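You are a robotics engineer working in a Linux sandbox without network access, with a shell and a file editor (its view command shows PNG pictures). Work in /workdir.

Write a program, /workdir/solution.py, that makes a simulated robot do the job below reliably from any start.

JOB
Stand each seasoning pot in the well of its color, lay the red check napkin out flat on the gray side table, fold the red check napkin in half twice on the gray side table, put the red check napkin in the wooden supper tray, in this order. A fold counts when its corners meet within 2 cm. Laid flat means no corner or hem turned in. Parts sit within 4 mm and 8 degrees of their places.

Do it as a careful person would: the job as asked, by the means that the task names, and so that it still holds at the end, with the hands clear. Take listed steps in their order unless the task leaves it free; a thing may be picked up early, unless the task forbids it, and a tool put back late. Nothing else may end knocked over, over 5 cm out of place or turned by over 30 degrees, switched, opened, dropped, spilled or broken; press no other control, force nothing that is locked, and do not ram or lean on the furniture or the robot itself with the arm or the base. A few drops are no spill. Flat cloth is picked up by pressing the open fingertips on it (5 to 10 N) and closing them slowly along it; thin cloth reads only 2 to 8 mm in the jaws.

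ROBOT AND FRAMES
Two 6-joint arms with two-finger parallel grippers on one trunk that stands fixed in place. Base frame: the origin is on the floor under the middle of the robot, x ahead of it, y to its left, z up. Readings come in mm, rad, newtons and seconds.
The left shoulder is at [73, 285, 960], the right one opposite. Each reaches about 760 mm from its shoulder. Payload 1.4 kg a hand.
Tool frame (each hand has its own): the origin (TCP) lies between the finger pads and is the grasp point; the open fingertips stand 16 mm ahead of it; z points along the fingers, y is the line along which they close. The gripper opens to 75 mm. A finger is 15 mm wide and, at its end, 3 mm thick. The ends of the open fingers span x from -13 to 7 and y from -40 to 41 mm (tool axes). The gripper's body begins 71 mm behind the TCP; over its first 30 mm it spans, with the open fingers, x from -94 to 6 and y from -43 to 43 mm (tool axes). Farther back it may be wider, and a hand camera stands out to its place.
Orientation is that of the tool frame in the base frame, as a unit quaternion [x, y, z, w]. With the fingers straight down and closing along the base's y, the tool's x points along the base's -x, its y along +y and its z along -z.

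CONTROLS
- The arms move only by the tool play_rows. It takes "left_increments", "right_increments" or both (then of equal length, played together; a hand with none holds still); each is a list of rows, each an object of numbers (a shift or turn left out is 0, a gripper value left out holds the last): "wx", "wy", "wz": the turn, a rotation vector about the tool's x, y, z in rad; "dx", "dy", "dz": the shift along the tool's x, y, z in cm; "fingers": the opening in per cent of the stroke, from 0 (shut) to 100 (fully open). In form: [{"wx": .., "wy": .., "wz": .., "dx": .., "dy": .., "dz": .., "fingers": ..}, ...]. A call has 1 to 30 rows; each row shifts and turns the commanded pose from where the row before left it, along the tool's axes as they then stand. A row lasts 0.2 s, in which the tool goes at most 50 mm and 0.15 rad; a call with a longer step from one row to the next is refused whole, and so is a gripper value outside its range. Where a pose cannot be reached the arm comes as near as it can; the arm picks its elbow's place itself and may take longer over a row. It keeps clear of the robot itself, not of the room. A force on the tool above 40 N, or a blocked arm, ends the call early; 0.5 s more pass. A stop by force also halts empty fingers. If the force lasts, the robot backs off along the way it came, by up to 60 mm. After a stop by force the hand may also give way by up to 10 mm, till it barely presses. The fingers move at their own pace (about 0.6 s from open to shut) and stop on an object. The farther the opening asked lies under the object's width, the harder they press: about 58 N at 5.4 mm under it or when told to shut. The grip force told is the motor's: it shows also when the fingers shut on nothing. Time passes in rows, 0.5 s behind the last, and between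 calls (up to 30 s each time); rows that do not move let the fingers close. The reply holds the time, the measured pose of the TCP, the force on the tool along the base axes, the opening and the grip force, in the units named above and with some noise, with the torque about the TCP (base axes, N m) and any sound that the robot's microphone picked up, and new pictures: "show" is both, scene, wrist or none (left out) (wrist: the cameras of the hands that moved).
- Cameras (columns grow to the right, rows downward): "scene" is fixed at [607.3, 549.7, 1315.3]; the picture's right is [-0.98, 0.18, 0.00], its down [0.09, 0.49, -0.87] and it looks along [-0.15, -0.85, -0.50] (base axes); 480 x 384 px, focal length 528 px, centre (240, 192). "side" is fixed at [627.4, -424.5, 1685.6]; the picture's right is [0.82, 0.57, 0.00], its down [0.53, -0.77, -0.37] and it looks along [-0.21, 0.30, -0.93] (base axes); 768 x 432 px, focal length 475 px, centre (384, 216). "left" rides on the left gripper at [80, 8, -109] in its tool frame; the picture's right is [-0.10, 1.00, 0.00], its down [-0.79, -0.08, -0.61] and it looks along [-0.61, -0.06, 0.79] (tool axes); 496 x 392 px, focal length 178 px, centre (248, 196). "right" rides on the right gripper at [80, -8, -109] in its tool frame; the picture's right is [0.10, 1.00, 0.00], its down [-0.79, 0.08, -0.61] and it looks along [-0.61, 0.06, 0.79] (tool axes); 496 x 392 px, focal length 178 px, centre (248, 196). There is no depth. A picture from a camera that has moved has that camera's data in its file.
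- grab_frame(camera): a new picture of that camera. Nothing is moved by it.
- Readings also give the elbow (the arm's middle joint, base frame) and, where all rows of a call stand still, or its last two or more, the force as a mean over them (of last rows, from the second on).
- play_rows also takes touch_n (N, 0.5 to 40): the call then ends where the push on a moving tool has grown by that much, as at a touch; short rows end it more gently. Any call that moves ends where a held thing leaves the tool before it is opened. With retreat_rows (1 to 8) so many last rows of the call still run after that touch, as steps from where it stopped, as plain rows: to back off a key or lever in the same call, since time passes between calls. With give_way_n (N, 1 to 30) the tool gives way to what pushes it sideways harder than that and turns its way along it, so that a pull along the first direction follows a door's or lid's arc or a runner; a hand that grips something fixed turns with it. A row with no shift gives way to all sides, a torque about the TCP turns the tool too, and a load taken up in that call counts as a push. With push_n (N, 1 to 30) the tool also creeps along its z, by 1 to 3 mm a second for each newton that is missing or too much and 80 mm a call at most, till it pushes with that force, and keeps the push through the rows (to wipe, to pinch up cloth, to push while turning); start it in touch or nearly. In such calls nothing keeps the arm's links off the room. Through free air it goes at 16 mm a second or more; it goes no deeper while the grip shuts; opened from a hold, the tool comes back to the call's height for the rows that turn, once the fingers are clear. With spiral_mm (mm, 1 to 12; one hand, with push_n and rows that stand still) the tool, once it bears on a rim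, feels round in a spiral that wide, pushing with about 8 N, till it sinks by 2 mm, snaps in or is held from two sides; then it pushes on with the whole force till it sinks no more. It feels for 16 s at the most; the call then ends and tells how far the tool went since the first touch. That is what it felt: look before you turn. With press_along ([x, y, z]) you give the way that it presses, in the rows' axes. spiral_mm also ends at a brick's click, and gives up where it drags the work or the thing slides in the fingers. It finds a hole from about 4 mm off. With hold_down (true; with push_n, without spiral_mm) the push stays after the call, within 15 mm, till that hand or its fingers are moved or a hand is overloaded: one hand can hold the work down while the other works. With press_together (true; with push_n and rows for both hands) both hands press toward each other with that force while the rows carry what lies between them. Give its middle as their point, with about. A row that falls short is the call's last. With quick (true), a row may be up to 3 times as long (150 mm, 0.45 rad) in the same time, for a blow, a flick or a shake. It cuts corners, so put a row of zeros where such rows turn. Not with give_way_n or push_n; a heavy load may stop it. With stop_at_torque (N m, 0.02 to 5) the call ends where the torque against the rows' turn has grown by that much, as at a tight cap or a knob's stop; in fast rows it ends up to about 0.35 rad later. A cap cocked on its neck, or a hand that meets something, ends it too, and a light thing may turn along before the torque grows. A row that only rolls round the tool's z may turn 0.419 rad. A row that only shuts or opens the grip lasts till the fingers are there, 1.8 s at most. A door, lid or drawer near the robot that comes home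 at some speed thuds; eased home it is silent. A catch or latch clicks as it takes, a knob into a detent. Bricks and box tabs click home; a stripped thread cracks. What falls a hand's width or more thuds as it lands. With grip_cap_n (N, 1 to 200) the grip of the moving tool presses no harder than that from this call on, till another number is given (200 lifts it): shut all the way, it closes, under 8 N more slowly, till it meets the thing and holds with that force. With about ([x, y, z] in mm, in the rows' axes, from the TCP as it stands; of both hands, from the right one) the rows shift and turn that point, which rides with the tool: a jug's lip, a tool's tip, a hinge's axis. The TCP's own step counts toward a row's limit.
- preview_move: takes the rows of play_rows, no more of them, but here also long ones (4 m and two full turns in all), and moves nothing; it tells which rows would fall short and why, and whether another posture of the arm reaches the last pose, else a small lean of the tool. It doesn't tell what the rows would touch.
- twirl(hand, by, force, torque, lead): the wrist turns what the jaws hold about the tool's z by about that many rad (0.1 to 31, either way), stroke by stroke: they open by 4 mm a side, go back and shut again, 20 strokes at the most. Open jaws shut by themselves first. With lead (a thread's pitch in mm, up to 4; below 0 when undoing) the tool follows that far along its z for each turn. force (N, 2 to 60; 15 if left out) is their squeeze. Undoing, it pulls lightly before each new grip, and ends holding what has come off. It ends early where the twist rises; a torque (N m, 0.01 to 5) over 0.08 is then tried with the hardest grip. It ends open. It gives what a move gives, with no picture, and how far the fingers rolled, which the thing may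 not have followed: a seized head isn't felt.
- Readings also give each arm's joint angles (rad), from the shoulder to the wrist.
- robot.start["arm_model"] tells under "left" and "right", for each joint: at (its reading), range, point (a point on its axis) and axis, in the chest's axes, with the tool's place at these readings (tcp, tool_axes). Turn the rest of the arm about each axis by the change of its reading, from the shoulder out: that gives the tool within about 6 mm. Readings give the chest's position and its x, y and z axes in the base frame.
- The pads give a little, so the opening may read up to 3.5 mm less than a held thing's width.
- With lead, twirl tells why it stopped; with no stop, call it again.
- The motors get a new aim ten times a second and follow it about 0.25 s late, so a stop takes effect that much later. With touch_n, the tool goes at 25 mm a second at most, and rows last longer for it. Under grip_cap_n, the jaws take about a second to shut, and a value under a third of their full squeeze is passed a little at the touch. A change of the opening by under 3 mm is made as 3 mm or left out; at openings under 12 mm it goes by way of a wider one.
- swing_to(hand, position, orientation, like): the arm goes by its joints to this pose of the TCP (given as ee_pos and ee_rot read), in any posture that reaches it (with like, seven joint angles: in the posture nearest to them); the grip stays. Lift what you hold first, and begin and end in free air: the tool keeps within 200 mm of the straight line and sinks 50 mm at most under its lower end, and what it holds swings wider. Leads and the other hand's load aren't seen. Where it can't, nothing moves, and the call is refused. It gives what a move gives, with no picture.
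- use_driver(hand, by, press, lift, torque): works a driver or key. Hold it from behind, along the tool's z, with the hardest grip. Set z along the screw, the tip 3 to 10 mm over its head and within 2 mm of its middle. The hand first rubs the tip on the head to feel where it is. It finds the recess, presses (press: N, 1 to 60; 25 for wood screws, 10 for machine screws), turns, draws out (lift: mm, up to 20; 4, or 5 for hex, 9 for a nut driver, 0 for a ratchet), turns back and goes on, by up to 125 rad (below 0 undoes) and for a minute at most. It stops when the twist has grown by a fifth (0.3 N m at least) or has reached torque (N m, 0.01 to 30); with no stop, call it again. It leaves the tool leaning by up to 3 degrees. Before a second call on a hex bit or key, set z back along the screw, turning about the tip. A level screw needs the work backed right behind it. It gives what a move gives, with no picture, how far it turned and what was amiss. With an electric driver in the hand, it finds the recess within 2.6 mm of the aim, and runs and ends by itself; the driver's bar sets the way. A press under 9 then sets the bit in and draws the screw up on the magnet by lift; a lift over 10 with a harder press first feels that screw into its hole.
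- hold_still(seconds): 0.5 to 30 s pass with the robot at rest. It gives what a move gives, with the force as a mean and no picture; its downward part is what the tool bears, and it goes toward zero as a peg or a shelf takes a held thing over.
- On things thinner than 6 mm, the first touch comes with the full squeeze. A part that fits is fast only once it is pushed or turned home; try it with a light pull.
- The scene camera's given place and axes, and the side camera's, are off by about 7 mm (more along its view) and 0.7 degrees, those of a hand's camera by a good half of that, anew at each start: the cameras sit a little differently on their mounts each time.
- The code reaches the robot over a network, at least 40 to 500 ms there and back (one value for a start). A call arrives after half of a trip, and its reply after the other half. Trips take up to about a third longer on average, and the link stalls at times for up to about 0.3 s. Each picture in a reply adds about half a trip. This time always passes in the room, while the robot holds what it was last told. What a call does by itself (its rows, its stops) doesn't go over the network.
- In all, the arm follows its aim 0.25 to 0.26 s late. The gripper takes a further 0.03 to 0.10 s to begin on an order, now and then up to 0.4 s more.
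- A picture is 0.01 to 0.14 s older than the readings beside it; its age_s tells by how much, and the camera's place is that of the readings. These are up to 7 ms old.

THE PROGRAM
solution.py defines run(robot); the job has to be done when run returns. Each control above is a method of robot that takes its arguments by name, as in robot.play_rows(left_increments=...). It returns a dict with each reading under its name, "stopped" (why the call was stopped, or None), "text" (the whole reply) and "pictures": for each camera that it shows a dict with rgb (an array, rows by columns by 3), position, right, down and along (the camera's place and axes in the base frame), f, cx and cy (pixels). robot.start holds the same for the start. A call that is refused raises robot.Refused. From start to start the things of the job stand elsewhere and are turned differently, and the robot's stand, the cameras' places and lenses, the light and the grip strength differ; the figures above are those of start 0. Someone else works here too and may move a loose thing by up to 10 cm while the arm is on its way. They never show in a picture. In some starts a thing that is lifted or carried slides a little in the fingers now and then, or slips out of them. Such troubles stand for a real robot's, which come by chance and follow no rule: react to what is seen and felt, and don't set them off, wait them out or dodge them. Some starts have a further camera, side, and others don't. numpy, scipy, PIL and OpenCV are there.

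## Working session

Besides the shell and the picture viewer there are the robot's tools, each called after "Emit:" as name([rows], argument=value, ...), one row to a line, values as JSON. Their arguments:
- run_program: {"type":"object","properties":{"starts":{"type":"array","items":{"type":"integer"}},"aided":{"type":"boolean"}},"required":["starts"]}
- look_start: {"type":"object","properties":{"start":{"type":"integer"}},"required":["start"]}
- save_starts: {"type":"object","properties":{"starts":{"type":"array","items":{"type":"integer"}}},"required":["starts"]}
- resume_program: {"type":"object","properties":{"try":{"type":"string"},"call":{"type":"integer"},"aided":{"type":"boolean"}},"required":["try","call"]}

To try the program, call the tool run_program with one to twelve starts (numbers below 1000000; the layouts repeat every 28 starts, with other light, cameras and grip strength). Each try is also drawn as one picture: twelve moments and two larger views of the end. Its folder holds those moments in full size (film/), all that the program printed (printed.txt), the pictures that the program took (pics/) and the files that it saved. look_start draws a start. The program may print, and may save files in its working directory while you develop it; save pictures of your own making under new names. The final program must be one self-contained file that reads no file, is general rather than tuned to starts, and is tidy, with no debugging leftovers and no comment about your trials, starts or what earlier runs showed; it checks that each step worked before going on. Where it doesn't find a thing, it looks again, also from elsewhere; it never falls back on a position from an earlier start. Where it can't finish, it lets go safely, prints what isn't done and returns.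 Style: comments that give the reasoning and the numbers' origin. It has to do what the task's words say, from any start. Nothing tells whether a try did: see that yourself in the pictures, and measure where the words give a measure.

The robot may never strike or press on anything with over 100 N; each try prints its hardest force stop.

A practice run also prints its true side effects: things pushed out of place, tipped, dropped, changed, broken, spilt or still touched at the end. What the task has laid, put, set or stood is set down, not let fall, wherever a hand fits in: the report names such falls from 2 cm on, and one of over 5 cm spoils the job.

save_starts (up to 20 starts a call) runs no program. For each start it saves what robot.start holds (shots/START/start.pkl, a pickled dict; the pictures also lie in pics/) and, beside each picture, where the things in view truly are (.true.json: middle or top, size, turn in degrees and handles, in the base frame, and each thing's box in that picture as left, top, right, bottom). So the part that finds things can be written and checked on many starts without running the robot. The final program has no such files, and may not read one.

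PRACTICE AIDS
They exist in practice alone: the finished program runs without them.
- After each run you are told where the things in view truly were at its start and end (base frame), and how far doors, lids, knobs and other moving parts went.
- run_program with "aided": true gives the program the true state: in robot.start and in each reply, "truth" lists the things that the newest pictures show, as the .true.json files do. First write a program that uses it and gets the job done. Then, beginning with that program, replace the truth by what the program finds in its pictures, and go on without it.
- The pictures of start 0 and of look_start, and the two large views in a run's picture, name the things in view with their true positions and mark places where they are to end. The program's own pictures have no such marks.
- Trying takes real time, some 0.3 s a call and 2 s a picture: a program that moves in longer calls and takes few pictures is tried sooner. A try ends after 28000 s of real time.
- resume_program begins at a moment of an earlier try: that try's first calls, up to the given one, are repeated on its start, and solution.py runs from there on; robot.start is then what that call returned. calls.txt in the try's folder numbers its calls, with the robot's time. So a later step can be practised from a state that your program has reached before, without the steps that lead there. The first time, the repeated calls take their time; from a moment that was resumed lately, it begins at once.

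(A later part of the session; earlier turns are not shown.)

Emit:
run_program(starts=[25,26,6,24,14,3,8,22], aided=true)

```text
start 25: the program crashed; ended at 213 s after 172 calls; force stops 0; side effects: check napkin is still touched; picture: runs/039_start25/film.png
truly, at the start (base frame, mm): white seasoning pot middle [426.0, -249.0, 768.0], turned 69.0 degrees; black seasoning pot middle [496.0, -282.0, 768.0], turned 70.0 degrees; red seasoning pot middle [380.0, -528.0, 768.0], turned 55.0 degrees; green seasoning pot middle [381.0, -435.0, 768.0], turned 83.0 degrees; red check napkin middle [549.0, -175.0, 759.0], its own corners [[499.0, -199.0, 746.0], [566.0, -252.0, 741.0], [621.0, -195.0, 741.0], [548.0, -50.0, 741.0]], 23% lying open; gray side table top [535.0, -35.0, 740.0], turned -90.0 degrees; wooden supper tray top [607.0, -480.0, 745.0], turned -90.0 degrees; piston ring middle [470.0, 70.0, 744.0], turned -90.0 degrees; hand wheel middle [397.0, 185.0, 747.0], turned -90.0 degrees; piston middle [475.0, 155.0, 757.0], turned -90.0 degrees; roll of ground lamb middle [560.0, 67.0, 777.0], turned -90.0 degrees; small ceramic coaster middle [560.0, 67.0, 743.0], turned 0.0 degrees; stuffer barrel middle [560.0, 149.0, 782.0], turned -90.0 degrees; stuffing nozzle middle [400.0, 282.0, 750.0], turned 0.0 degrees; wooden supper tray middle [580.0, -480.0, 752.0], turned -90.0 degrees; stuffer base middle [523.0, 285.0, 820.0], turned -90.0 degrees
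truly, at the end (base frame, mm): white seasoning pot middle [470.0, -399.0, 774.0], turned 116.0 degrees; black seasoning pot middle [468.0, -453.0, 774.0], turned 115.0 degrees; red seasoning pot middle [468.0, -508.0, 774.0], turned 55.0 degrees; green seasoning pot middle [469.0, -560.0, 774.0], turned 97.0 degrees; red check napkin middle [625.0, -167.0, 994.0], its own corners [[623.0, -148.0, 819.0], [587.0, -349.0, 1005.0], [643.0, -170.0, 967.0], [637.0, -26.0, 1030.0]], 16% lying open; gray side table top [535.0, -35.0, 740.0], turned -90.0 degrees; wooden supper tray top [607.0, -480.0, 745.0], turned -90.0 degrees; roll of ground lamb middle [560.0, 67.0, 777.0], turned -90.0 degrees; stuffer barrel middle [560.0, 149.0, 782.0], turned -90.0 degrees; small ceramic coaster middle [560.0, 67.0, 743.0], turned 0.0 degrees; piston ring middle [470.0, 70.0, 744.0], turned -90.0 degrees; wooden supper tray middle [580.0, -480.0, 752.0], turned -90.0 degrees; piston middle [475.0, 155.0, 757.0], turned -90.0 degrees; leaflet middle [679.0, 285.0, 887.0], turned -90.0 degrees; hand wheel middle [397.0, 185.0, 747.0], turned -90.0 degrees; stuffer base middle [523.0, 285.0, 820.0], turned -90.0 degrees
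Traceback (most recent call last):
  File "solution.py", line 1358, in run
    if heap_op(rig): survey(rig, 'op1')
       ~~~~~~~^^^^^
  File "solution.py", line 1348, in heap_op
    rig.go(as_paths([pair_poses(rig, end + [s, 0, z], 90, width, blend(turns, Re, ramp(z, 260, 100))) for s, z in prof]), step=15)
    ~~~~~~^^^^^^^^^^^^^^^^^^^^^^^^^^^^^^^^^^^^^^^^^^^^^^^^^^^^^^^^^^^^^^^^^^^^^^^^^^^^^^^^^^^^^^^^^^^^^^^^^^^^^^^^^^^^^^^^^^^^^^^^
  File "solution.py", line 587, in go
    stopped = self.move(paths, **options)
  File "solution.py", line 571, in move
    raise Trouble(f"the {hand} hand has no way to {ends[hand][0].round()}")
<run_path>.Trouble: the left hand has no way to [ 644.  -25. 1040.]

start 26: the program ran to its end; ended at 234 s after 181 calls; force stops 0; side effects: none; picture: runs/039_start26/film.png
truly, at the start (base frame, mm): white seasoning pot middle [411.0, -325.0, 768.0], turned -154.0 degrees; black seasoning pot middle [349.0, -401.0, 768.0], turned 99.0 degrees; red seasoning pot middle [347.0, -525.0, 768.0], turned -21.0 degrees; green seasoning pot middle [333.0, -311.0, 768.0], turned 12.0 degrees; red check napkin middle [545.0, -208.0, 762.0], its own corners [[503.0, -203.0, 741.0], [511.0, -285.0, 741.0], [595.0, -263.0, 742.0], [589.0, -87.0, 741.0]], 23% lying open; gray side table top [485.0, -35.0, 740.0], turned -90.0 degrees; wooden supper tray top [557.0, -480.0, 745.0], turned -90.0 degrees; piston ring middle [420.0, 70.0, 744.0], turned -90.0 degrees; roll of ground lamb middle [510.0, 67.0, 777.0], turned -90.0 degrees; hand wheel middle [347.0, 185.0, 747.0], turned -90.0 degrees; piston middle [425.0, 155.0, 757.0], turned -90.0 degrees; small ceramic coaster middle [510.0, 67.0, 743.0], turned 0.0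 degrees; wooden supper tray middle [530.0, -480.0, 752.0], turned -90.0 degrees; stuffer barrel middle [510.0, 149.0, 782.0], turned -90.0 degrees; stuffing nozzle middle [350.0, 282.0, 750.0], turned 0.0 degrees; stuffer base middle [473.0, 285.0, 820.0], turned -90.0 degrees
truly, at the end (base frame, mm): white seasoning pot middle [420.0, -398.0, 774.0], turned -149.0 degrees; black seasoning pot middle [420.0, -454.0, 774.0], turned 9.0 degrees; red seasoning pot middle [420.0, -506.0, 774.0], turned -21.0 degrees; green seasoning pot middle [419.0, -560.0, 774.0], turned 26.0 degrees; red check napkin middle [343.0, -164.0, 750.0], its own corners [[479.0, -204.0, 746.0], [321.0, -308.0, 741.0], [433.0, -121.0, 743.0], [306.0, -36.0, 761.0]], 38% lying open; gray side table top [485.0, -35.0, 740.0], turned -90.0 degrees; wooden supper tray top [557.0, -480.0, 745.0], turned -90.0 degrees; spindle middle [355.0, 390.0, 784.0], turned 0.0 degrees; stuffing nozzle middle [350.0, 282.0, 750.0], turned 0.0 degrees; spindle holder middle [355.0, 390.0, 755.0], turned -90.0 degrees; brass nut middle [333.0, 457.0, 747.0], turned 0.0 degrees; hand wheel middle [347.0, 185.0, 747.0], turned -90.0 degrees; post sleeve middle [390.0, 470.0, 752.0], turned -90.0 degrees; brass nut middle [333.0, 515.0, 747.0], turned 0.0 degrees; stuffer base middle [473.0, 285.0, 820.0], turned -90.0 degrees; piston middle [425.0, 155.0, 757.0], turned -90.0 degrees

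NAP heap view 44 [[-30, 279, 741], [-22, 197, 741], [62, 219, 742], [56, 395, 741]] 0.23 806.0 sides [144, 82, 87, 176] t 170.7 real 167
   pressed left [ 597.9 -107.9] (-41, 46) [ 1.6 -1.5 -2. ]
   pinched [-1.3 -1.1 -5. ] w 3.0 t 191.3
   pressed right [ 528.7 -270. ] (67, 18) [ 0.2 -1.  -0.9]
   pinched [-6.2  1.3  6.2] w 2.0 t 201.5
   gaps [28, 28, 28, 30, 32, 37, 44, 47]
   TEXT ['left hand out of reach, approached as far as the arm can: row 6 (row 6: the arm is stretched; short by 19.0 mm and 0.035 rad)']
   taut 245 235 2.9 2.0
NAP taut view 45 [[43, 254, 858], [53, 176, 1015], [76, 360, 947], [17, 431, 1043]] 0.18 1070.0 sides [257, 176, 198, 133] t 211.6 real 250
NAP op1 view 48 [[-54, 278, 746], [-212, 174, 741], [-100, 361, 743], [-227, 446, 761]] 0.38 787.0 sides [242, 189, 218, 154] t 231.3 real 276

start 6: the program ran to its end; ended at 277 s after 208 calls; force stops 0; side effects: none; picture: runs/039_start6/film.png
truly, at the start (base frame, mm): white seasoning pot middle [245.0, -316.0, 768.0], turned -4.0 degrees; black seasoning pot middle [294.0, -382.0, 768.0], turned 66.0 degrees; red seasoning pot middle [256.0, -237.0, 768.0], turned -7.0 degrees; green seasoning pot middle [297.0, -172.0, 768.0], turned -3.0 degrees; red check napkin middle [423.0, 13.0, 761.0], its own corners [[377.0, 27.0, 741.0], [411.0, -65.0, 741.0], [456.0, -42.0, 742.0], [459.0, 134.0, 741.0]], 21% lying open; gray side table top [435.0, 115.0, 740.0], turned -90.0 degrees; wooden supper tray top [507.0, -330.0, 745.0], turned -90.0 degrees; wooden supper tray middle [480.0, -330.0, 752.0], turned -90.0 degrees; piston ring middle [370.0, 220.0, 744.0], turned -90.0 degrees; roll of ground lamb middle [460.0, 217.0, 777.0], turned -90.0 degrees;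 small ceramic coaster middle [460.0, 217.0, 743.0], turned 0.0 degrees; piston middle [375.0, 305.0, 757.0], turned -90.0 degrees; stuffer barrel middle [460.0, 299.0, 782.0], turned -90.0 degrees; hand wheel middle [297.0, 335.0, 747.0], turned -90.0 degrees
truly, at the end (base frame, mm): white seasoning pot middle [370.0, -248.0, 774.0], turned -64.0 degrees; black seasoning pot middle [369.0, -303.0, 774.0], turned 128.0 degrees; red seasoning pot middle [370.0, -358.0, 774.0], turned 83.0 degrees; green seasoning pot middle [369.0, -410.0, 774.0], turned -3.0 degrees; red check napkin middle [294.0, -73.0, 754.0], its own corners [[329.0, -112.0, 742.0], [240.0, -203.0, 748.0], [393.0, -67.0, 741.0], [332.0, 90.0, 741.0]], 28% lying open; gray side table top [435.0, 115.0, 740.0], turned -90.0 degrees; wooden supper tray top [507.0, -330.0, 745.0], turned -90.0 degrees; hand wheel middle [297.0, 335.0, 747.0], turned -90.0 degrees; piston middle [375.0, 305.0, 757.0], turned -90.0 degrees; piston ring middle [370.0, 220.0, 744.0], turned -90.0 degrees; stuffer barrel middle [460.0, 299.0, 782.0], turned -90.0 degrees; stuffer base middle [423.0, 435.0, 820.0], turned -90.0 degrees; roll of ground lamb middle [460.0, 217.0, 777.0], turned -90.0 degrees; wooden supper tray middle [480.0, -330.0, 752.0], turned -90.0 degrees; small ceramic coaster middle [460.0, 217.0, 743.0], turned 0.0 degrees; leaflet middle [579.0, 435.0, 887.0], turned -90.0 degrees

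NAP heap view 53 [[-109, 359, 741], [-75, 267, 741], [-30, 290, 742], [-27, 466, 741]] 0.21 802.0 sides [135, 98, 51, 176] t 204.1 real 216
   pressed left [485.5 130.3] (-95, 11) [-0.7 -0.7 -5.2]
   pinched [-3.6  0.7 -2.8] w 1.2 t 230.0
   pressed right [416.3 -45.9] (69, 32) [1.4 3.  3.9]
   pinched [-0.5  0.6  6.9] w 7.8 t 244.8
   gaps [30, 30, 30, 30, 31, 34, 45, 57]
   taut 261 253 1.2 5.4
NAP taut view 54 [[45, 229, 970], [68, 144, 1016], [85, 282, 993], [26, 421, 997]] 0.16 1088.0 sides [195, 99, 141, 151] t 253.7 real 297
NAP op1 view 57 [[-157, 220, 742], [-246, 129, 748], [-93, 265, 741], [-154, 422, 741]] 0.28 789.0 sides [202, 127, 205, 168] t 273.6 real 323

start 24: the program crashed; ended at 222 s after 149 calls; force stops 0; side effects: check napkin is still touched; picture: runs/039_start24/film.png
truly, at the start (base frame, mm): white seasoning pot middle [388.0, -359.0, 768.0], turned -174.0 degrees; black seasoning pot middle [417.0, -159.0, 768.0], turned 23.0 degrees; red seasoning pot middle [397.0, -442.0, 768.0], turned -106.0 degrees; green seasoning pot middle [351.0, -240.0, 768.0], turned 18.0 degrees; red check napkin middle [528.0, 26.0, 759.0], its own corners [[471.0, 19.0, 745.0], [530.0, -49.0, 741.0], [580.0, -23.0, 745.0], [505.0, 168.0, 742.0]], 23% lying open; gray side table top [535.0, 115.0, 740.0], turned -90.0 degrees; wooden supper tray top [607.0, -330.0, 745.0], turned -90.0 degrees; piston ring middle [470.0, 220.0, 744.0], turned -90.0 degrees; wooden supper tray middle [580.0, -330.0, 752.0], turned -90.0 degrees; hand wheel middle [397.0, 335.0, 747.0], turned -90.0 degrees; roll of ground lamb middle [560.0, 217.0, 777.0], turned -90.0 degrees; piston middle [475.0, 305.0, 757.0], turned -90.0 degrees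; small ceramic coaster middle [560.0, 217.0, 743.0], turned 0.0 degrees; stuffer barrel middle [560.0, 299.0, 782.0], turned -90.0 degrees
truly, at the end (base frame, mm): white seasoning pot middle [469.0, -249.0, 774.0], turned 171.0 degrees; black seasoning pot middle [469.0, -302.0, 774.0], turned 23.0 degrees; red seasoning pot middle [468.0, -356.0, 774.0], turned -32.0 degrees; green seasoning pot middle [470.0, -410.0, 774.0], turned 18.0 degrees; red check napkin middle [623.0, -62.0, 1001.0], its own corners [[609.0, -113.0, 850.0], [608.0, -207.0, 992.0], [642.0, -43.0, 943.0], [616.0, 121.0, 963.0]], 14% lying open; gray side table top [535.0, 115.0, 740.0], turned -90.0 degrees; wooden supper tray top [607.0, -330.0, 745.0], turned -90.0 degrees; roll of ground lamb middle [560.0, 217.0, 777.0], turned -90.0 degrees; small ceramic coaster middle [560.0, 217.0, 743.0], turned 0.0 degrees; stuffer barrel middle [560.0, 299.0, 782.0], turned -90.0 degrees; wooden supper tray middle [580.0, -330.0, 752.0], turned -90.0 degrees; piston ring middle [470.0, 220.0, 744.0], turned -90.0 degrees; piston middle [475.0, 305.0, 757.0], turned -90.0 degrees; leaflet middle [679.0, 435.0, 887.0], turned -90.0 degrees; hand wheel middle [397.0, 335.0, 747.0], turned -90.0 degrees
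Traceback (most recent call last):
  File "solution.py", line 1358, in run
    if heap_op(rig): survey(rig, 'op1')
       ~~~~~~~^^^^^
  File "solution.py", line 1348, in heap_op
    rig.go(as_paths([pair_poses(rig, end + [s, 0, z], 90, width, blend(turns, Re, ramp(z, 260, 100))) for s, z in prof]), step=15)
    ~~~~~~^^^^^^^^^^^^^^^^^^^^^^^^^^^^^^^^^^^^^^^^^^^^^^^^^^^^^^^^^^^^^^^^^^^^^^^^^^^^^^^^^^^^^^^^^^^^^^^^^^^^^^^^^^^^^^^^^^^^^^^^
  File "solution.py", line 587, in go
    stopped = self.move(paths, **options)
  File "solution.py", line 571, in move
    raise Trouble(f"the {hand} hand has no way to {ends[hand][0].round()}")
<run_path>.Trouble: the left hand has no way to [ 644.  114. 1042.]

start 14: the program crashed; ended at 164 s after 124 calls; force stops 0; side effects: none; picture: runs/039_start14/film.png
truly, at the start (base frame, mm): white seasoning pot middle [334.0, -475.0, 768.0], turned -69.0 degrees; black seasoning pot middle [338.0, -347.0, 768.0], turned -173.0 degrees; red seasoning pot middle [334.0, -549.0, 768.0], turned 158.0 degrees; green seasoning pot middle [379.0, -143.0, 768.0], turned 14.0 degrees; red check napkin middle [581.0, -80.0, 759.0], its own corners [[501.0, -68.0, 741.0], [528.0, -169.0, 741.0], [662.0, -115.0, 741.0], [571.0, 34.0, 765.0]], 28% lying open; gray side table top [485.0, 15.0, 740.0], turned -90.0 degrees; wooden supper tray top [557.0, -430.0, 745.0], turned -90.0 degrees; piston ring middle [420.0, 120.0, 744.0], turned -90.0 degrees; roll of ground lamb middle [510.0, 117.0, 777.0], turned -90.0 degrees; hand wheel middle [347.0, 235.0, 747.0], turned -90.0 degrees; piston middle [425.0, 205.0, 757.0], turned -90.0 degrees; wooden supper tray middle [530.0, -430.0, 752.0], turned -90.0 degrees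; small ceramic coaster middle [510.0, 117.0, 743.0], turned 0.0 degrees; stuffer barrel middle [510.0, 199.0, 782.0], turned -90.0 degrees; stuffing nozzle middle [350.0, 332.0, 750.0], turned 0.0 degrees; stuffer base middle [473.0, 335.0, 820.0], turned -90.0 degrees
truly, at the end (base frame, mm): white seasoning pot middle [419.0, -348.0, 774.0], turned -9.0 degrees; black seasoning pot middle [420.0, -404.0, 774.0], turned -173.0 degrees; red seasoning pot middle [418.0, -457.0, 774.0], turned -127.0 degrees; green seasoning pot middle [420.0, -511.0, 774.0], turned 14.0 degrees; red check napkin middle [581.0, -80.0, 759.0], its own corners [[501.0, -68.0, 741.0], [528.0, -169.0, 741.0], [662.0, -115.0, 741.0], [571.0, 34.0, 765.0]], 28% lying open; gray side table top [485.0, 15.0, 740.0], turned -90.0 degrees; wooden supper tray top [557.0, -430.0, 745.0], turned -90.0 degrees; stuffing nozzle middle [350.0, 332.0, 750.0], turned 0.0 degrees; spindle middle [355.0, 440.0, 784.0], turned 0.0 degrees; hand wheel middle [347.0, 235.0, 747.0], turned -90.0 degrees; spindle holder middle [355.0, 440.0, 755.0], turned -90.0 degrees; piston middle [425.0, 205.0, 757.0], turned -90.0 degrees; stuffer base middle [473.0, 335.0, 820.0], turned -90.0 degrees; piston ring middle [420.0, 120.0, 744.0], turned -90.0 degrees; stuffer barrel middle [510.0, 199.0, 782.0], turned -90.0 degrees; crossbar middle [443.0, 510.0, 746.0], turned -90.0 degrees
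Traceback (most recent call last):
  File "solution.py", line 1358, in run
    if heap_op(rig): survey(rig, 'op1')
       ~~~~~~~^^^^^
  File "solution.py", line 1337, in heap_op
    for h in SIDE: pinch(rig, h, pts[h], Rs[h], 48)
                   ~~~~~^^^^^^^^^^^^^^^^^^^^^^^^^^^
  File "solution.py", line 1165, in pinch
    rig.travel(hand, reaching(rig, hand, at(point - 40 * R[:, 2], 840), R), opening=opening)
    ~~~~~~~~~~^^^^^^^^^^^^^^^^^^^^^^^^^^^^^^^^^^^^^^^^^^^^^^^^^^^^^^^^^^^^^^^^^^^^^^^^^^^^^^
  File "solution.py", line 626, in travel
    self.go({hand: max(ways, key=room)}, opening=opening, step=step)
    ~~~~~~~^^^^^^^^^^^^^^^^^^^^^^^^^^^^^^^^^^^^^^^^^^^^^^^^^^^^^^^^^
  File "solution.py", line 587, in go
    stopped = self.move(paths, **options)
  File "solution.py", line 571, in move
    raise Trouble(f"the {hand} hand has no way to {ends[hand][0].round()}")
<run_path>.Trouble: the left hand has no way to [601.  31. 856.]

start 3: the program crashed; ended at 81 s after 65 calls; force stops 0; side effects: none; picture: runs/039_start3/film.png
truly, at the start (base frame, mm): white seasoning pot middle [364.0, -115.0, 768.0], turned 25.0 degrees; black seasoning pot middle [348.0, -172.0, 768.0], turned -169.0 degrees; red seasoning pot middle [343.0, -420.0, 768.0], turned -83.0 degrees; green seasoning pot middle [334.0, -265.0, 768.0], turned 175.0 degrees; red check napkin middle [453.0, 10.0, 762.0], its own corners [[399.0, 4.0, 741.0], [447.0, -70.0, 741.0], [501.0, -39.0, 755.0], [434.0, 132.0, 741.0]], 19% lying open; gray side table top [485.0, 115.0, 740.0], turned -90.0 degrees; wooden supper tray top [557.0, -330.0, 745.0], turned -90.0 degrees; piston ring middle [420.0, 220.0, 744.0], turned -90.0 degrees; wooden supper tray middle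 [530.0, -330.0, 752.0], turned -90.0 degrees; roll of ground lamb middle [510.0, 217.0, 777.0], turned -90.0 degrees; hand wheel middle [347.0, 335.0, 747.0], turned -90.0 degrees; piston middle [425.0, 305.0, 757.0], turned -90.0 degrees; small ceramic coaster middle [510.0, 217.0, 743.0], turned 0.0 degrees; stuffer barrel middle [510.0, 299.0, 782.0], turned -90.0 degrees; stuffing nozzle middle [350.0, 432.0, 750.0], turned 0.0 degrees
truly, at the end (base frame, mm): white seasoning pot middle [395.0, -192.0, 768.0], turned 2.0 degrees; black seasoning pot middle [348.0, -172.0, 768.0], turned -169.0 degrees; red seasoning pot middle [343.0, -420.0, 768.0], turned -83.0 degrees; green seasoning pot middle [419.0, -411.0, 774.0], turned 175.0 degrees; red check napkin middle [453.0, 10.0, 762.0], its own corners [[399.0, 4.0, 741.0], [447.0, -70.0, 741.0], [501.0, -39.0, 755.0], [434.0, 132.0, 741.0]], 19% lying open; gray side table top [485.0, 115.0, 740.0], turned -90.0 degrees; wooden supper tray top [557.0, -330.0, 745.0], turned -90.0 degrees; wooden supper tray middle [530.0, -330.0, 752.0], turned -90.0 degrees; hand wheel middle [347.0, 335.0, 747.0], turned -90.0 degrees; stuffing nozzle middle [350.0, 432.0, 750.0], turned 0.0 degrees; piston middle [425.0, 305.0, 757.0], turned -90.0 degrees; piston ring middle [420.0, 220.0, 744.0], turned -90.0 degrees; stuffer barrel middle [510.0, 299.0, 782.0], turned -90.0 degrees; stuffer base middle [473.0, 435.0, 820.0], turned -90.0 degrees; roll of ground lamb middle [510.0, 217.0, 777.0], turned -90.0 degrees; small ceramic coaster middle [510.0, 217.0, 743.0], turned 0.0 degrees
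Traceback (most recent call last):
  File "solution.py", line 1353, in run
    seat_pots(rig); rig.park('right')
    ~~~~~~~~~^^^^^
  File "solution.py", line 1034, in seat_pots
    if foot is not None and put_pot(rig, colour, R_well, foot, origin):
                            ~~~~~~~^^^^^^^^^^^^^^^^^^^^^^^^^^^^^^^^^^^
  File "solution.py", line 973, in put_pot
    rig.travel(POT_HAND, pose(CARRY_Z), step=25)
    ~~~~~~~~~~^^^^^^^^^^^^^^^^^^^^^^^^^^^^^^^^^^
  File "solution.py", line 626, in travel
    self.go({hand: max(ways, key=room)}, opening=opening, step=step)
    ~~~~~~~^^^^^^^^^^^^^^^^^^^^^^^^^^^^^^^^^^^^^^^^^^^^^^^^^^^^^^^^^
  File "solution.py", line 589, in go
    raise Trouble(stopped)
<run_path>.Trouble: stopped in row 6 (right hand): the held thing left the tool; the commanded pose is now the measured one

start 8: the program crashed; ended at 187 s after 154 calls; force stops 0; side effects: check napkin is still touched; picture: runs/039_start8/film.png
truly, at the start (base frame, mm): white seasoning pot middle [368.0, -444.0, 768.0], turned 72.0 degrees; black seasoning pot middle [411.0, -136.0, 768.0], turned 63.0 degrees; red seasoning pot middle [388.0, -383.0, 768.0], turned -131.0 degrees; green seasoning pot middle [390.0, -257.0, 768.0], turned 27.0 degrees; red check napkin middle [611.0, -31.0, 765.0], its own corners [[561.0, -13.0, 741.0], [585.0, -108.0, 741.0], [646.0, -93.0, 741.0], [623.0, 86.0, 741.0]], 20% lying open; gray side table top [535.0, 65.0, 740.0], turned -90.0 degrees; wooden supper tray top [607.0, -380.0, 745.0], turned -90.0 degrees; piston ring middle [470.0, 170.0, 744.0], turned -90.0 degrees; wooden supper tray middle [580.0, -380.0, 752.0], turned -90.0 degrees; hand wheel middle [397.0, 285.0, 747.0], turned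 -90.0 degrees; roll of ground lamb middle [560.0, 167.0, 777.0], turned -90.0 degrees; piston middle [475.0, 255.0, 757.0], turned -90.0 degrees; small ceramic coaster middle [560.0, 167.0, 743.0], turned 0.0 degrees; stuffer barrel middle [560.0, 249.0, 782.0], turned -90.0 degrees; stuffing nozzle middle [400.0, 382.0, 750.0], turned 0.0 degrees
truly, at the end (base frame, mm): white seasoning pot middle [469.0, -299.0, 774.0], turned 117.0 degrees; black seasoning pot middle [469.0, -352.0, 774.0], turned 63.0 degrees; red seasoning pot middle [468.0, -406.0, 774.0], turned -71.0 degrees; green seasoning pot middle [469.0, -460.0, 774.0], turned 26.0 degrees; red check napkin middle [626.0, -239.0, 930.0], its own corners [[658.0, -313.0, 861.0], [650.0, -287.0, 1032.0], [681.0, -194.0, 876.0], [580.0, -244.0, 773.0]], 12% lying open; gray side table top [535.0, 65.0, 740.0], turned -90.0 degrees; wooden supper tray top [607.0, -380.0, 745.0], turned -90.0 degrees; roll of ground lamb middle [560.0, 167.0, 777.0], turned -90.0 degrees; stuffer barrel middle [560.0, 249.0, 782.0], turned -90.0 degrees; small ceramic coaster middle [560.0, 167.0, 743.0], turned 0.0 degrees; wooden supper tray middle [580.0, -380.0, 752.0], turned -90.0 degrees; piston ring middle [470.0, 170.0, 744.0], turned -90.0 degrees; leaflet middle [679.0, 385.0, 887.0], turned -90.0 degrees; piston middle [475.0, 255.0, 757.0], turned -90.0 degrees; hand wheel middle [397.0, 285.0, 747.0], turned -90.0 degrees; stuffer base middle [523.0, 385.0, 820.0], turned -90.0 degrees
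Traceback (most recent call last):
  File "solution.py", line 1358, in run
    if heap_op(rig): survey(rig, 'op1')
       ~~~~~~~^^^^^
  File "solution.py", line 1348, in heap_op
    rig.go(as_paths([pair_poses(rig, end + [s, 0, z], 90, width, blend(turns, Re, ramp(z, 260, 100))) for s, z in prof]), step=15)
    ~~~~~~^^^^^^^^^^^^^^^^^^^^^^^^^^^^^^^^^^^^^^^^^^^^^^^^^^^^^^^^^^^^^^^^^^^^^^^^^^^^^^^^^^^^^^^^^^^^^^^^^^^^^^^^^^^^^^^^^^^^^^^^
  File "solution.py", line 587, in go
    stopped = self.move(paths, **options)
  File "solution.py", line 571, in move
    raise Trouble(f"the {hand} hand has no way to {ends[hand][0].round()}")
<run_path>.Trouble: the left hand has no way to [625. 103. 993.]

start 22: the program crashed; ended at 214 s after 171 calls; force stops 0; side effects: check napkin is still touched; picture: runs/039_start22/film.png
truly, at the start (base frame, mm): white seasoning pot middle [310.0, -396.0, 768.0], turned -88.0 degrees; black seasoning pot middle [435.0, -218.0, 768.0], turned 5.0 degrees; red seasoning pot middle [319.0, -493.0, 768.0], turned -64.0 degrees; green seasoning pot middle [348.0, -304.0, 768.0], turned -79.0 degrees; red check napkin middle [509.0, -88.0, 759.0], its own corners [[459.0, -92.0, 741.0], [493.0, -165.0, 741.0], [566.0, -139.0, 741.0], [538.0, 53.0, 741.0]], 24% lying open; gray side table top [485.0, 65.0, 740.0], turned -90.0 degrees; wooden supper tray top [557.0, -380.0, 745.0], turned -90.0 degrees; wooden supper tray middle [530.0, -380.0, 752.0], turned -90.0 degrees; piston ring middle [420.0, 170.0, 744.0], turned -90.0 degrees; roll of ground lamb middle [510.0, 167.0, 777.0], turned -90.0 degrees; hand wheel middle [347.0, 285.0, 747.0], turned -90.0 degrees; piston middle [425.0, 255.0, 757.0],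 turned -90.0 degrees; small ceramic coaster middle [510.0, 167.0, 743.0], turned 0.0 degrees; stuffer barrel middle [510.0, 249.0, 782.0], turned -90.0 degrees; stuffing nozzle middle [350.0, 382.0, 750.0], turned 0.0 degrees
truly, at the end (base frame, mm): white seasoning pot middle [420.0, -299.0, 774.0], turned -106.0 degrees; black seasoning pot middle [420.0, -352.0, 774.0], turned 5.0 degrees; red seasoning pot middle [419.0, -408.0, 774.0], turned -34.0 degrees; green seasoning pot middle [419.0, -461.0, 774.0], turned -79.0 degrees; red check napkin middle [578.0, -103.0, 1038.0], its own corners [[567.0, -108.0, 976.0], [595.0, -214.0, 992.0], [611.0, -55.0, 996.0], [585.0, 29.0, 960.0]], 16% lying open; gray side table top [485.0, 65.0, 740.0], turned -90.0 degrees; wooden supper tray top [557.0, -380.0, 745.0], turned -90.0 degrees; roll of ground lamb middle [510.0, 167.0, 777.0], turned -90.0 degrees; small ceramic coaster middle [510.0, 167.0, 743.0], turned 0.0 degrees; stuffer barrel middle [510.0, 249.0, 782.0], turned -90.0 degrees; wooden supper tray middle [530.0, -380.0, 752.0], turned -90.0 degrees; piston ring middle [420.0, 170.0, 744.0], turned -90.0 degrees; piston middle [425.0, 255.0, 757.0], turned -90.0 degrees; leaflet middle [629.0, 385.0, 887.0], turned -90.0 degrees
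Traceback (most recent call last):
  File "solution.py", line 1358, in run
    if heap_op(rig): survey(rig, 'op1')
       ~~~~~~~^^^^^
  File "solution.py", line 1348, in heap_op
    rig.go(as_paths([pair_poses(rig, end + [s, 0, z], 90, width, blend(turns, Re, ramp(z, 260, 100))) for s, z in prof]), step=15)
    ~~~~~~^^^^^^^^^^^^^^^^^^^^^^^^^^^^^^^^^^^^^^^^^^^^^^^^^^^^^^^^^^^^^^^^^^^^^^^^^^^^^^^^^^^^^^^^^^^^^^^^^^^^^^^^^^^^^^^^^^^^^^^^
  File "solution.py", line 587, in go
    stopped = self.move(paths, **options)
  File "solution.py", line 571, in move
    raise Trouble(f"the {hand} hand has no way to {ends[hand][0].round()}")
<run_path>.Trouble: the left hand has no way to [ 596.   51. 1042.]
```

```bash
cd /workdir; ls; wc -l src/*.py dev/*.py; cat src/10_geometry.py src/20_view.py
```

```text
cache
dev
m_scene0.png
m_scene1.png
m_side0.png
m_side1.png
pics
runs
shots
solution.py
src
start0
summ.py
summ2.py
v.png
v1.png
v2.png
v3.png
   162 src/10_geometry.py
   101 src/20_view.py
   225 src/30_calib.py
   206 src/40_rig.py
   167 src/50_potsight.py
   177 src/55_pots.py
    33 src/60_clothsight.py
   150 src/70_clothmoves.py
    52 dev/base0.py
     3 dev/build.py
    61 dev/calfit.py
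    43 dev/calmodel.py
    23 dev/caps.py
    65 dev/cloth0.py
   199 dev/cloth1.py
    76 dev/cloth2.py
    52 dev/devtools.py
    14 dev/e1.py
    14 dev/e10.py
    15 dev/e11.py
    13 dev/e12.py
    22 dev/e13.py
    15 dev/e14.py
    12 dev/e15.py
    14 dev/e16.py
    18 dev/e17.py
     6 dev/e18.py
    10 dev/e19.py
    15 dev/e2.py
    15 dev/e3.py
    18 dev/e4.py
     8 dev/e5.py
     6 dev/e6.py
    13 dev/e7.py
    17 dev/e8.py
    20 dev/e9.py
    23 dev/heaps.py
    31 dev/kin.py
    20 dev/kin0.py
    40 dev/lib.py
    15 dev/mont.py
    27 dev/ov.py
    61 dev/pots0.py
    23 dev/pv.py
    29 dev/states.py
     6 dev/t.py
     5 dev/t10.py
    23 dev/t11.py
     5 dev/t12.py
    14 dev/t13.py
    14 dev/t14.py
    21 dev/t15.py
    19 dev/t16.py
    14 dev/t17.py
    14 dev/t18.py
    22 dev/t19.py
    28 dev/t2.py
    21 dev/t20.py
    19 dev/t21.py
    27 dev/t22.py
    28 dev/t23.py
    11 dev/t24.py
    34 dev/t3.py
    28 dev/t4.py
    28 dev/t5.py
    19 dev/t6.py
    13 dev/t7.py
     4 dev/t8.py
    22 dev/t9.py
    49 dev/vis0.py
  2817 total
import cv2
import numpy as np
from scipy.spatial.transform import Rotation

# ---------------------------------------------------------------- dimensions
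# All lengths are in mm. The sizes of the things were measured once, in pictures of them.
TABLE_Z = 740.0
TRAY_HALF = np.array([144.0, 114.0])   # outside; the wells are at the -x end
TRAY_RIM_Z, TRAY_FLOOR_Z, RING_Z = 764.0, 745.0, 762.0
RING_RADIUS = 24.5
WELLS = np.array([[-111.2, (k - 1.5) * 54.33, RING_Z] for k in range(4)])
POT_RADIUS, POT_HEIGHT = 17.0, 57.0
# The tray stands in a corner of the room. In its frame: the wall behind it (x), the wall to its
# right (y), and boxes round other people's things and their leaning card on the table's left.
WALLS = (164.0, -170.0)
NEIGHBOURS = np.array([[[-250, 513, 0], [160, 1100, 750]], [[-45, 522, 0], [5, 1100, 810]],
                       [[-135, 598, 0], [160, 1100, 830]], [[-135, 690, 0], [160, 1100, 905]],
                       [[50, 535, 0], [160, 1100, 1100]]], float)

# The arms, from robot.start["arm_model"]; its third joint is fixed and is left out.
SIDE = {"left": 1, "right": -1}
JOINT_MIN = np.array([-2.58, -1.535, 0.45, -1.535, 0.035, -2.059])   # 0.45: elbow nearly straight
JOINT_MAX = np.array([2.58, 2.059, 3.054, 1.535, 3.106, 2.059])
UPPER_ARM, FOREARM, WRIST_LINK = 264.0, np.array([245.0, 0, 60]), 74.0
WRIST_TO_TCP = np.array([-44.0, 0, -166.3])
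DOWN = np.diag([-1.0, 1, -1])          # fingers straight down, closing along y
UP = np.array([0.0, 0, 1])
OTHER = {"left": "right", "right": "left"}
TRUNK_X, TRUNK_Z = 150.0, 1030.0       # a hand behind and below these meets the robot's trunk


class Trouble(Exception):
    """A step cannot be done as planned."""


# ------------------------------------------------------------------ geometry
def rot(v):
    return cv2.Rodrigues(np.asarray(v, float))[0]


def rotvec(R):
    return Rotation.from_matrix(R).as_rotvec()


def rot_x(a):
    return rot([a, 0, 0])


def rot_y(a):
    return rot([0, a, 0])


def rot_z(a):
    return rot([0, 0, a])


def unit(v):
    v = np.asarray(v, float)
    return v / (np.linalg.norm(v, axis=-1, keepdims=True) + 1e-9)


def ramp(x, zero, one):
    return np.clip((x - zero) / (one - zero), 0, 1)


def at(xy, z):
    return np.array([xy[0], xy[1], z], float)


def aim(heading, lean=0.0):
    """Tool orientation with a level closing line: the fingers lean from straight down
    towards `heading` (both in degrees), and the camera is on the side they lean away from."""
    return rot_z(np.radians(heading)) @ rot_y(-np.radians(lean)) @ DOWN


def arm_base(hand):
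    return np.array([60.0, 300.0 * SIDE[hand], 960.0])


def forward(hand, q):
    """TCP position and orientation, and the places of shoulder, elbow and the two wrist joints."""
    s = -SIDE[hand]
    R = rot_z(s * q[0])
    joints = [arm_base(hand) + 20 * R[:, 0]]
    for turn, link in ((q[1], UPPER_ARM * UP), (q[2] - np.pi / 2, FOREARM),
                       (q[3] - np.pi / 2, -WRIST_LINK * UP)):
        R = R @ rot_y(turn)
        joints.append(joints[-1] + R @ link)
    R = R @ rot_x(-s * (q[4] - np.pi / 2)) @ rot_z(-s * q[5])
    return joints[-1] + R @ WRIST_TO_TCP, R @ DOWN, np.array(joints)


def inverse(hand, p, R):
    """Joint angles of the elbow-up posture, or None where the arm is too short."""
    s = -SIDE[hand]
    M = R @ DOWN
    wrist = p - M @ WRIST_TO_TCP - arm_base(hand)
    heading = np.arctan2(wrist[1], wrist[0])
    N = rot_z(-heading) @ M
    pitch = np.arctan2(N[0, 2], N[2, 2])
    r = np.hypot(wrist[0], wrist[1]) - 20 + WRIST_LINK * np.sin(pitch)
    z = wrist[2] + WRIST_LINK * np.cos(pitch)
    a, b, c = UPPER_ARM, np.linalg.norm(FOREARM), np.hypot(r, z)
    if not 50 < c < a + b:
        return None
    shoulder = np.arctan2(r, z) - np.arccos((a * a + c * c - b * b) / (2 * a * c))
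    elbow = np.arccos((c * c - a * a - b * b) / (2 * a * b)) + np.arctan2(FOREARM[2], FOREARM[0])
    return np.array([s * heading, shoulder, elbow, pitch - shoulder - elbow + np.pi,
                     np.pi / 2 + s * np.arcsin(np.clip(N[1, 2], -1, 1)),
                     -s * np.arctan2(N[1, 0], N[1, 1])])


HOME_JOINTS = inverse("right", np.array([290.0, -285, 980]), DOWN)


def between(a, b, t):
    """The pose at fraction t of the straight way from pose a to pose b."""
    return a[0] + t * (b[0] - a[0]), a[1] @ rot(t * rotvec(a[1].T @ b[1]))


def finger_hull(sign, opening):
    """Corners of one wedge-shaped finger in the tool frame."""
    half = opening / 2
    return np.array([[7, half, 16], [7, half + 3, 16], [-13, half, 16], [-13, half + 3, 16],
                     [7, half, -65], [7, half + 29, -58], [-94, half, -71],
                     [-94, half + 7, -71]]) * [1, sign, 1]


HAND_BODY = np.array([[x, y, z] for x, z in ((-94, -68), (8, -68), (0, -130)) for y in (-56, 56)], float)


def hand_points(hand, pose, opening):
    """Points in the base frame that outline the fingers, the body, the camera and the wrist."""
    t = np.linspace(0, 1, 9)[:, None, None]
    fingers = [(hull[:4] + t * (hull[4:] - hull[:4])).reshape(-1, 3)
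               for hull in (finger_hull(1, opening), finger_hull(-1, opening))]
    rail = [[-96, y, -54] for y in (-45, -15, 15, 45)]
    camera = [[x, y + 8 * SIDE[hand], z] for x, z in ((70, -85), (108, -110), (85, -150)) for y in (-25, 0, 25)]
    points = pose[0] + np.vstack(fingers + [HAND_BODY, rail, camera]) @ pose[1].T
    # A motor stands out from the wrist by 95 mm, away from the shoulder.
    wrist = pose[0] - pose[1] @ DOWN @ WRIST_TO_TCP
    out = unit(at(wrist - arm_base(hand), 0))
    motor = [wrist + x * out + y * np.cross(UP, out) for x, y in ((95, -30), (95, 30), (0, -45), (0, 45))]
    return np.vstack([points, motor])


def arm_balls(hand, pose):
    """Balls (rows of x, y, z, radius) that enclose the fingers, the hand's body, its camera, the wrist
    and the forearm, with the margin that the robot itself keeps between its arms."""
    q = inverse(hand, *pose)
    elbow, wrist, palm = forward(hand, HOME_JOINTS if q is None else q)[2][1:]
    parts = np.array([[-3, 0, 0, 24], [-22, 0, -32, 44], [-66, 24, -78, 46], [-66, -24, -78, 46], [-20, 24, -85, 46],
                      [-20, -24, -85, 46], [-44, 0, -150, 58], [82, 8 * SIDE[hand], -115, 46]], float)
    parts[:, :3] = pose[0] + parts[:, :3] @ pose[1].T
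    links = [palm + 62 * unit(at(palm - arm_base(hand), 0))] + [wrist + t * (elbow - wrist) for t in (0, 0.25, 0.5, 0.75, 1)]
    return np.vstack([parts, np.c_[links, np.full(6, 46)]])


def gap_between(a, b):
    """The least gap between two sets of balls; leading axes are broadcast."""
    a, b = a[..., :, None, :], b[..., None, :, :]
    return (np.linalg.norm(a[..., :3] - b[..., :3], axis=-1) - a[..., 3] - b[..., 3]).min((-1, -2))


# ------------------------------------------------------------------ pictures
def sample(image, uv):
    """Bilinear look-up at picture points of any shape; zero outside the picture."""
    flat = np.clip(np.asarray(uv, np.float32).reshape(-1, 2) - 0.5, -1e4, 1e4)
    padded = np.zeros((-(-max(len(flat), 1) // 1000) * 1000, 2), np.float32)
    padded[:len(flat)] = flat
    values = cv2.remap(image, padded.reshape(-1, 1000, 2), None, cv2.INTER_LINEAR)
    return values.reshape((-1,) + image.shape[2:])[:len(flat)].reshape(np.shape(uv)[:-1] + image.shape[2:])


def project(camera, points):
    p, R, f, centre = camera
    d = (np.asarray(points, float) - p) @ R
    return centre + f * d[..., :2] / np.maximum(d[..., 2:], 1e-3)


def chroma(image):
    """log(R/G) and log(G/B): colour that does not depend on how brightly a thing is lit."""
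    log = np.log(np.maximum(image, 1))
    return log[..., 0] - log[..., 1], log[..., 1] - log[..., 2]


class View:
    """One picture, white-balanced, with the readings that belong to it."""

    def __init__(self, name, picture, reading):
        self.name = name
        image = picture["rgb"].astype(np.float32) + 4
        u, v = chroma(image)
        # The table and the walls are gray and fill most of every picture.
        gray = (abs(u) < 0.25) & (abs(v) < 0.25) & (image[..., 1] > 55)
        if gray.sum() > 500:
            image *= np.exp([-np.median(u[gray]), 0, np.median(v[gray])]).astype(np.float32)
        self.image = image
        u, v = chroma(cv2.GaussianBlur(image, (0, 0), 0.7))
        # The tray's wood has u about 0.4 and v about 0.6; red things have v near 0.
        self.wood = (ramp(v, 0.22, 0.36) * ramp(u, 0.08, 0.2) * ramp(u - v, 0.3, 0.12)).astype(np.float32)
        axes = np.array([picture["right"], picture["down"], picture["along"]], float).T
        self.told = (np.array(picture["position"], float), Rotation.from_matrix(axes).as_matrix(),
                     picture["f"], np.array([picture["cx"], picture["cy"]]))
        self.camera = self.told
        self.free = np.ones(image.shape[:2], np.float32)
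        if name in SIDE:
            self.joints = np.delete(reading[name + "_joint angles"], 2)
            self.read = read_pose(reading, name)
            self.tool = self.read
            self.opening = reading[name + "_gripper_width"]

    def project(self, points):
        return project(self.camera, points)

    def on_plane(self, uv, z):
        p, R, f, centre = self.camera
        uv = (np.asarray(uv, float) - centre) / f
        ray = np.concatenate([uv, np.ones(uv.shape[:-1] + (1,))], -1) @ R.T
        return p + ray * (z - p[2]) / np.minimum(ray[..., 2:], -1e-3)

    def hide(self, points, margin=3):
        """Mark the outline of a convex body as not to be looked at."""
        p, R = self.camera[:2]
        if np.all((points - p) @ R[:, 2] > 5):
            hull = cv2.convexHull(np.clip(self.project(points), -5e3, 5e3).astype(np.int32))
            cv2.fillConvexPoly(self.free, hull, 0)
            cv2.polylines(self.free, [hull], True, 0, 2 * margin)

    def hide_hand(self, tool, opening, margin=3):
        p, R = tool
        for part in (finger_hull(1, opening), finger_hull(-1, opening), HAND_BODY):
            self.hide(p + part @ R.T, margin)

    def normals(self, points, tangents, inward):
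        """Where edge points show, and the edges' normals in the picture, on the side of `inward`."""
        uv = self.project(points)
        t = unit(self.project(points + tangents) - uv)
        n = np.c_[-t[:, 1], t[:, 0]]
        return uv, n * np.sign(((self.project(points + inward) - uv) * n).sum(1))[:, None]

    def edges(self, inside, uv, n, reach):
        """Search along normals for the step from a region (`inside`, 0 to 1, behind the normal)
        to anything else. Returns the sub-pixel places and which were found."""
        s = np.arange(-reach - 2, reach + 2.01, 0.5)
        line = uv[:, None] + s[None, :, None] * n[:, None]
        colour, region, free = sample(self.image, line), sample(inside, line), sample(self.free, line) > 0.99
        i = np.arange(4, len(s) - 4)
        step = np.linalg.norm(colour[:, i + 1] - colour[:, i - 1], axis=2) / (colour[:, i].mean(2) + 20)
        score = (step * np.maximum(region[:, i - 4], region[:, i - 3])
                 * (1 - np.minimum(region[:, i + 4], region[:, i + 3]))
                 * free[:, i - 4] * free[:, i + 4] * np.exp(-0.5 * (s[i] / reach) ** 2))
        k = i[score.argmax(1)]
        # The edge lies where the colour has gone half of the way from one side to the other.
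        piece = colour[np.arange(len(uv))[:, None], k[:, None] + np.arange(-3, 4)]
        change = piece[:, -1] - piece[:, 0]
        gone = ((piece - piece[:, :1]) * change[:, None]).sum(2) / ((change ** 2).sum(1)[:, None] + 1e-6)
        offset = s[k] + 1.25 - 0.5 * np.clip(gone[:, 1:-1], 0, 1).sum(1)
        return uv + offset[:, None] * n, score.max(1) > 0.04


def read_pose(reading, hand):
    return np.array(reading[hand + "_ee_pos"], float), Rotation.from_quat(reading[hand + "_ee_rot"]).as_matrix()
```

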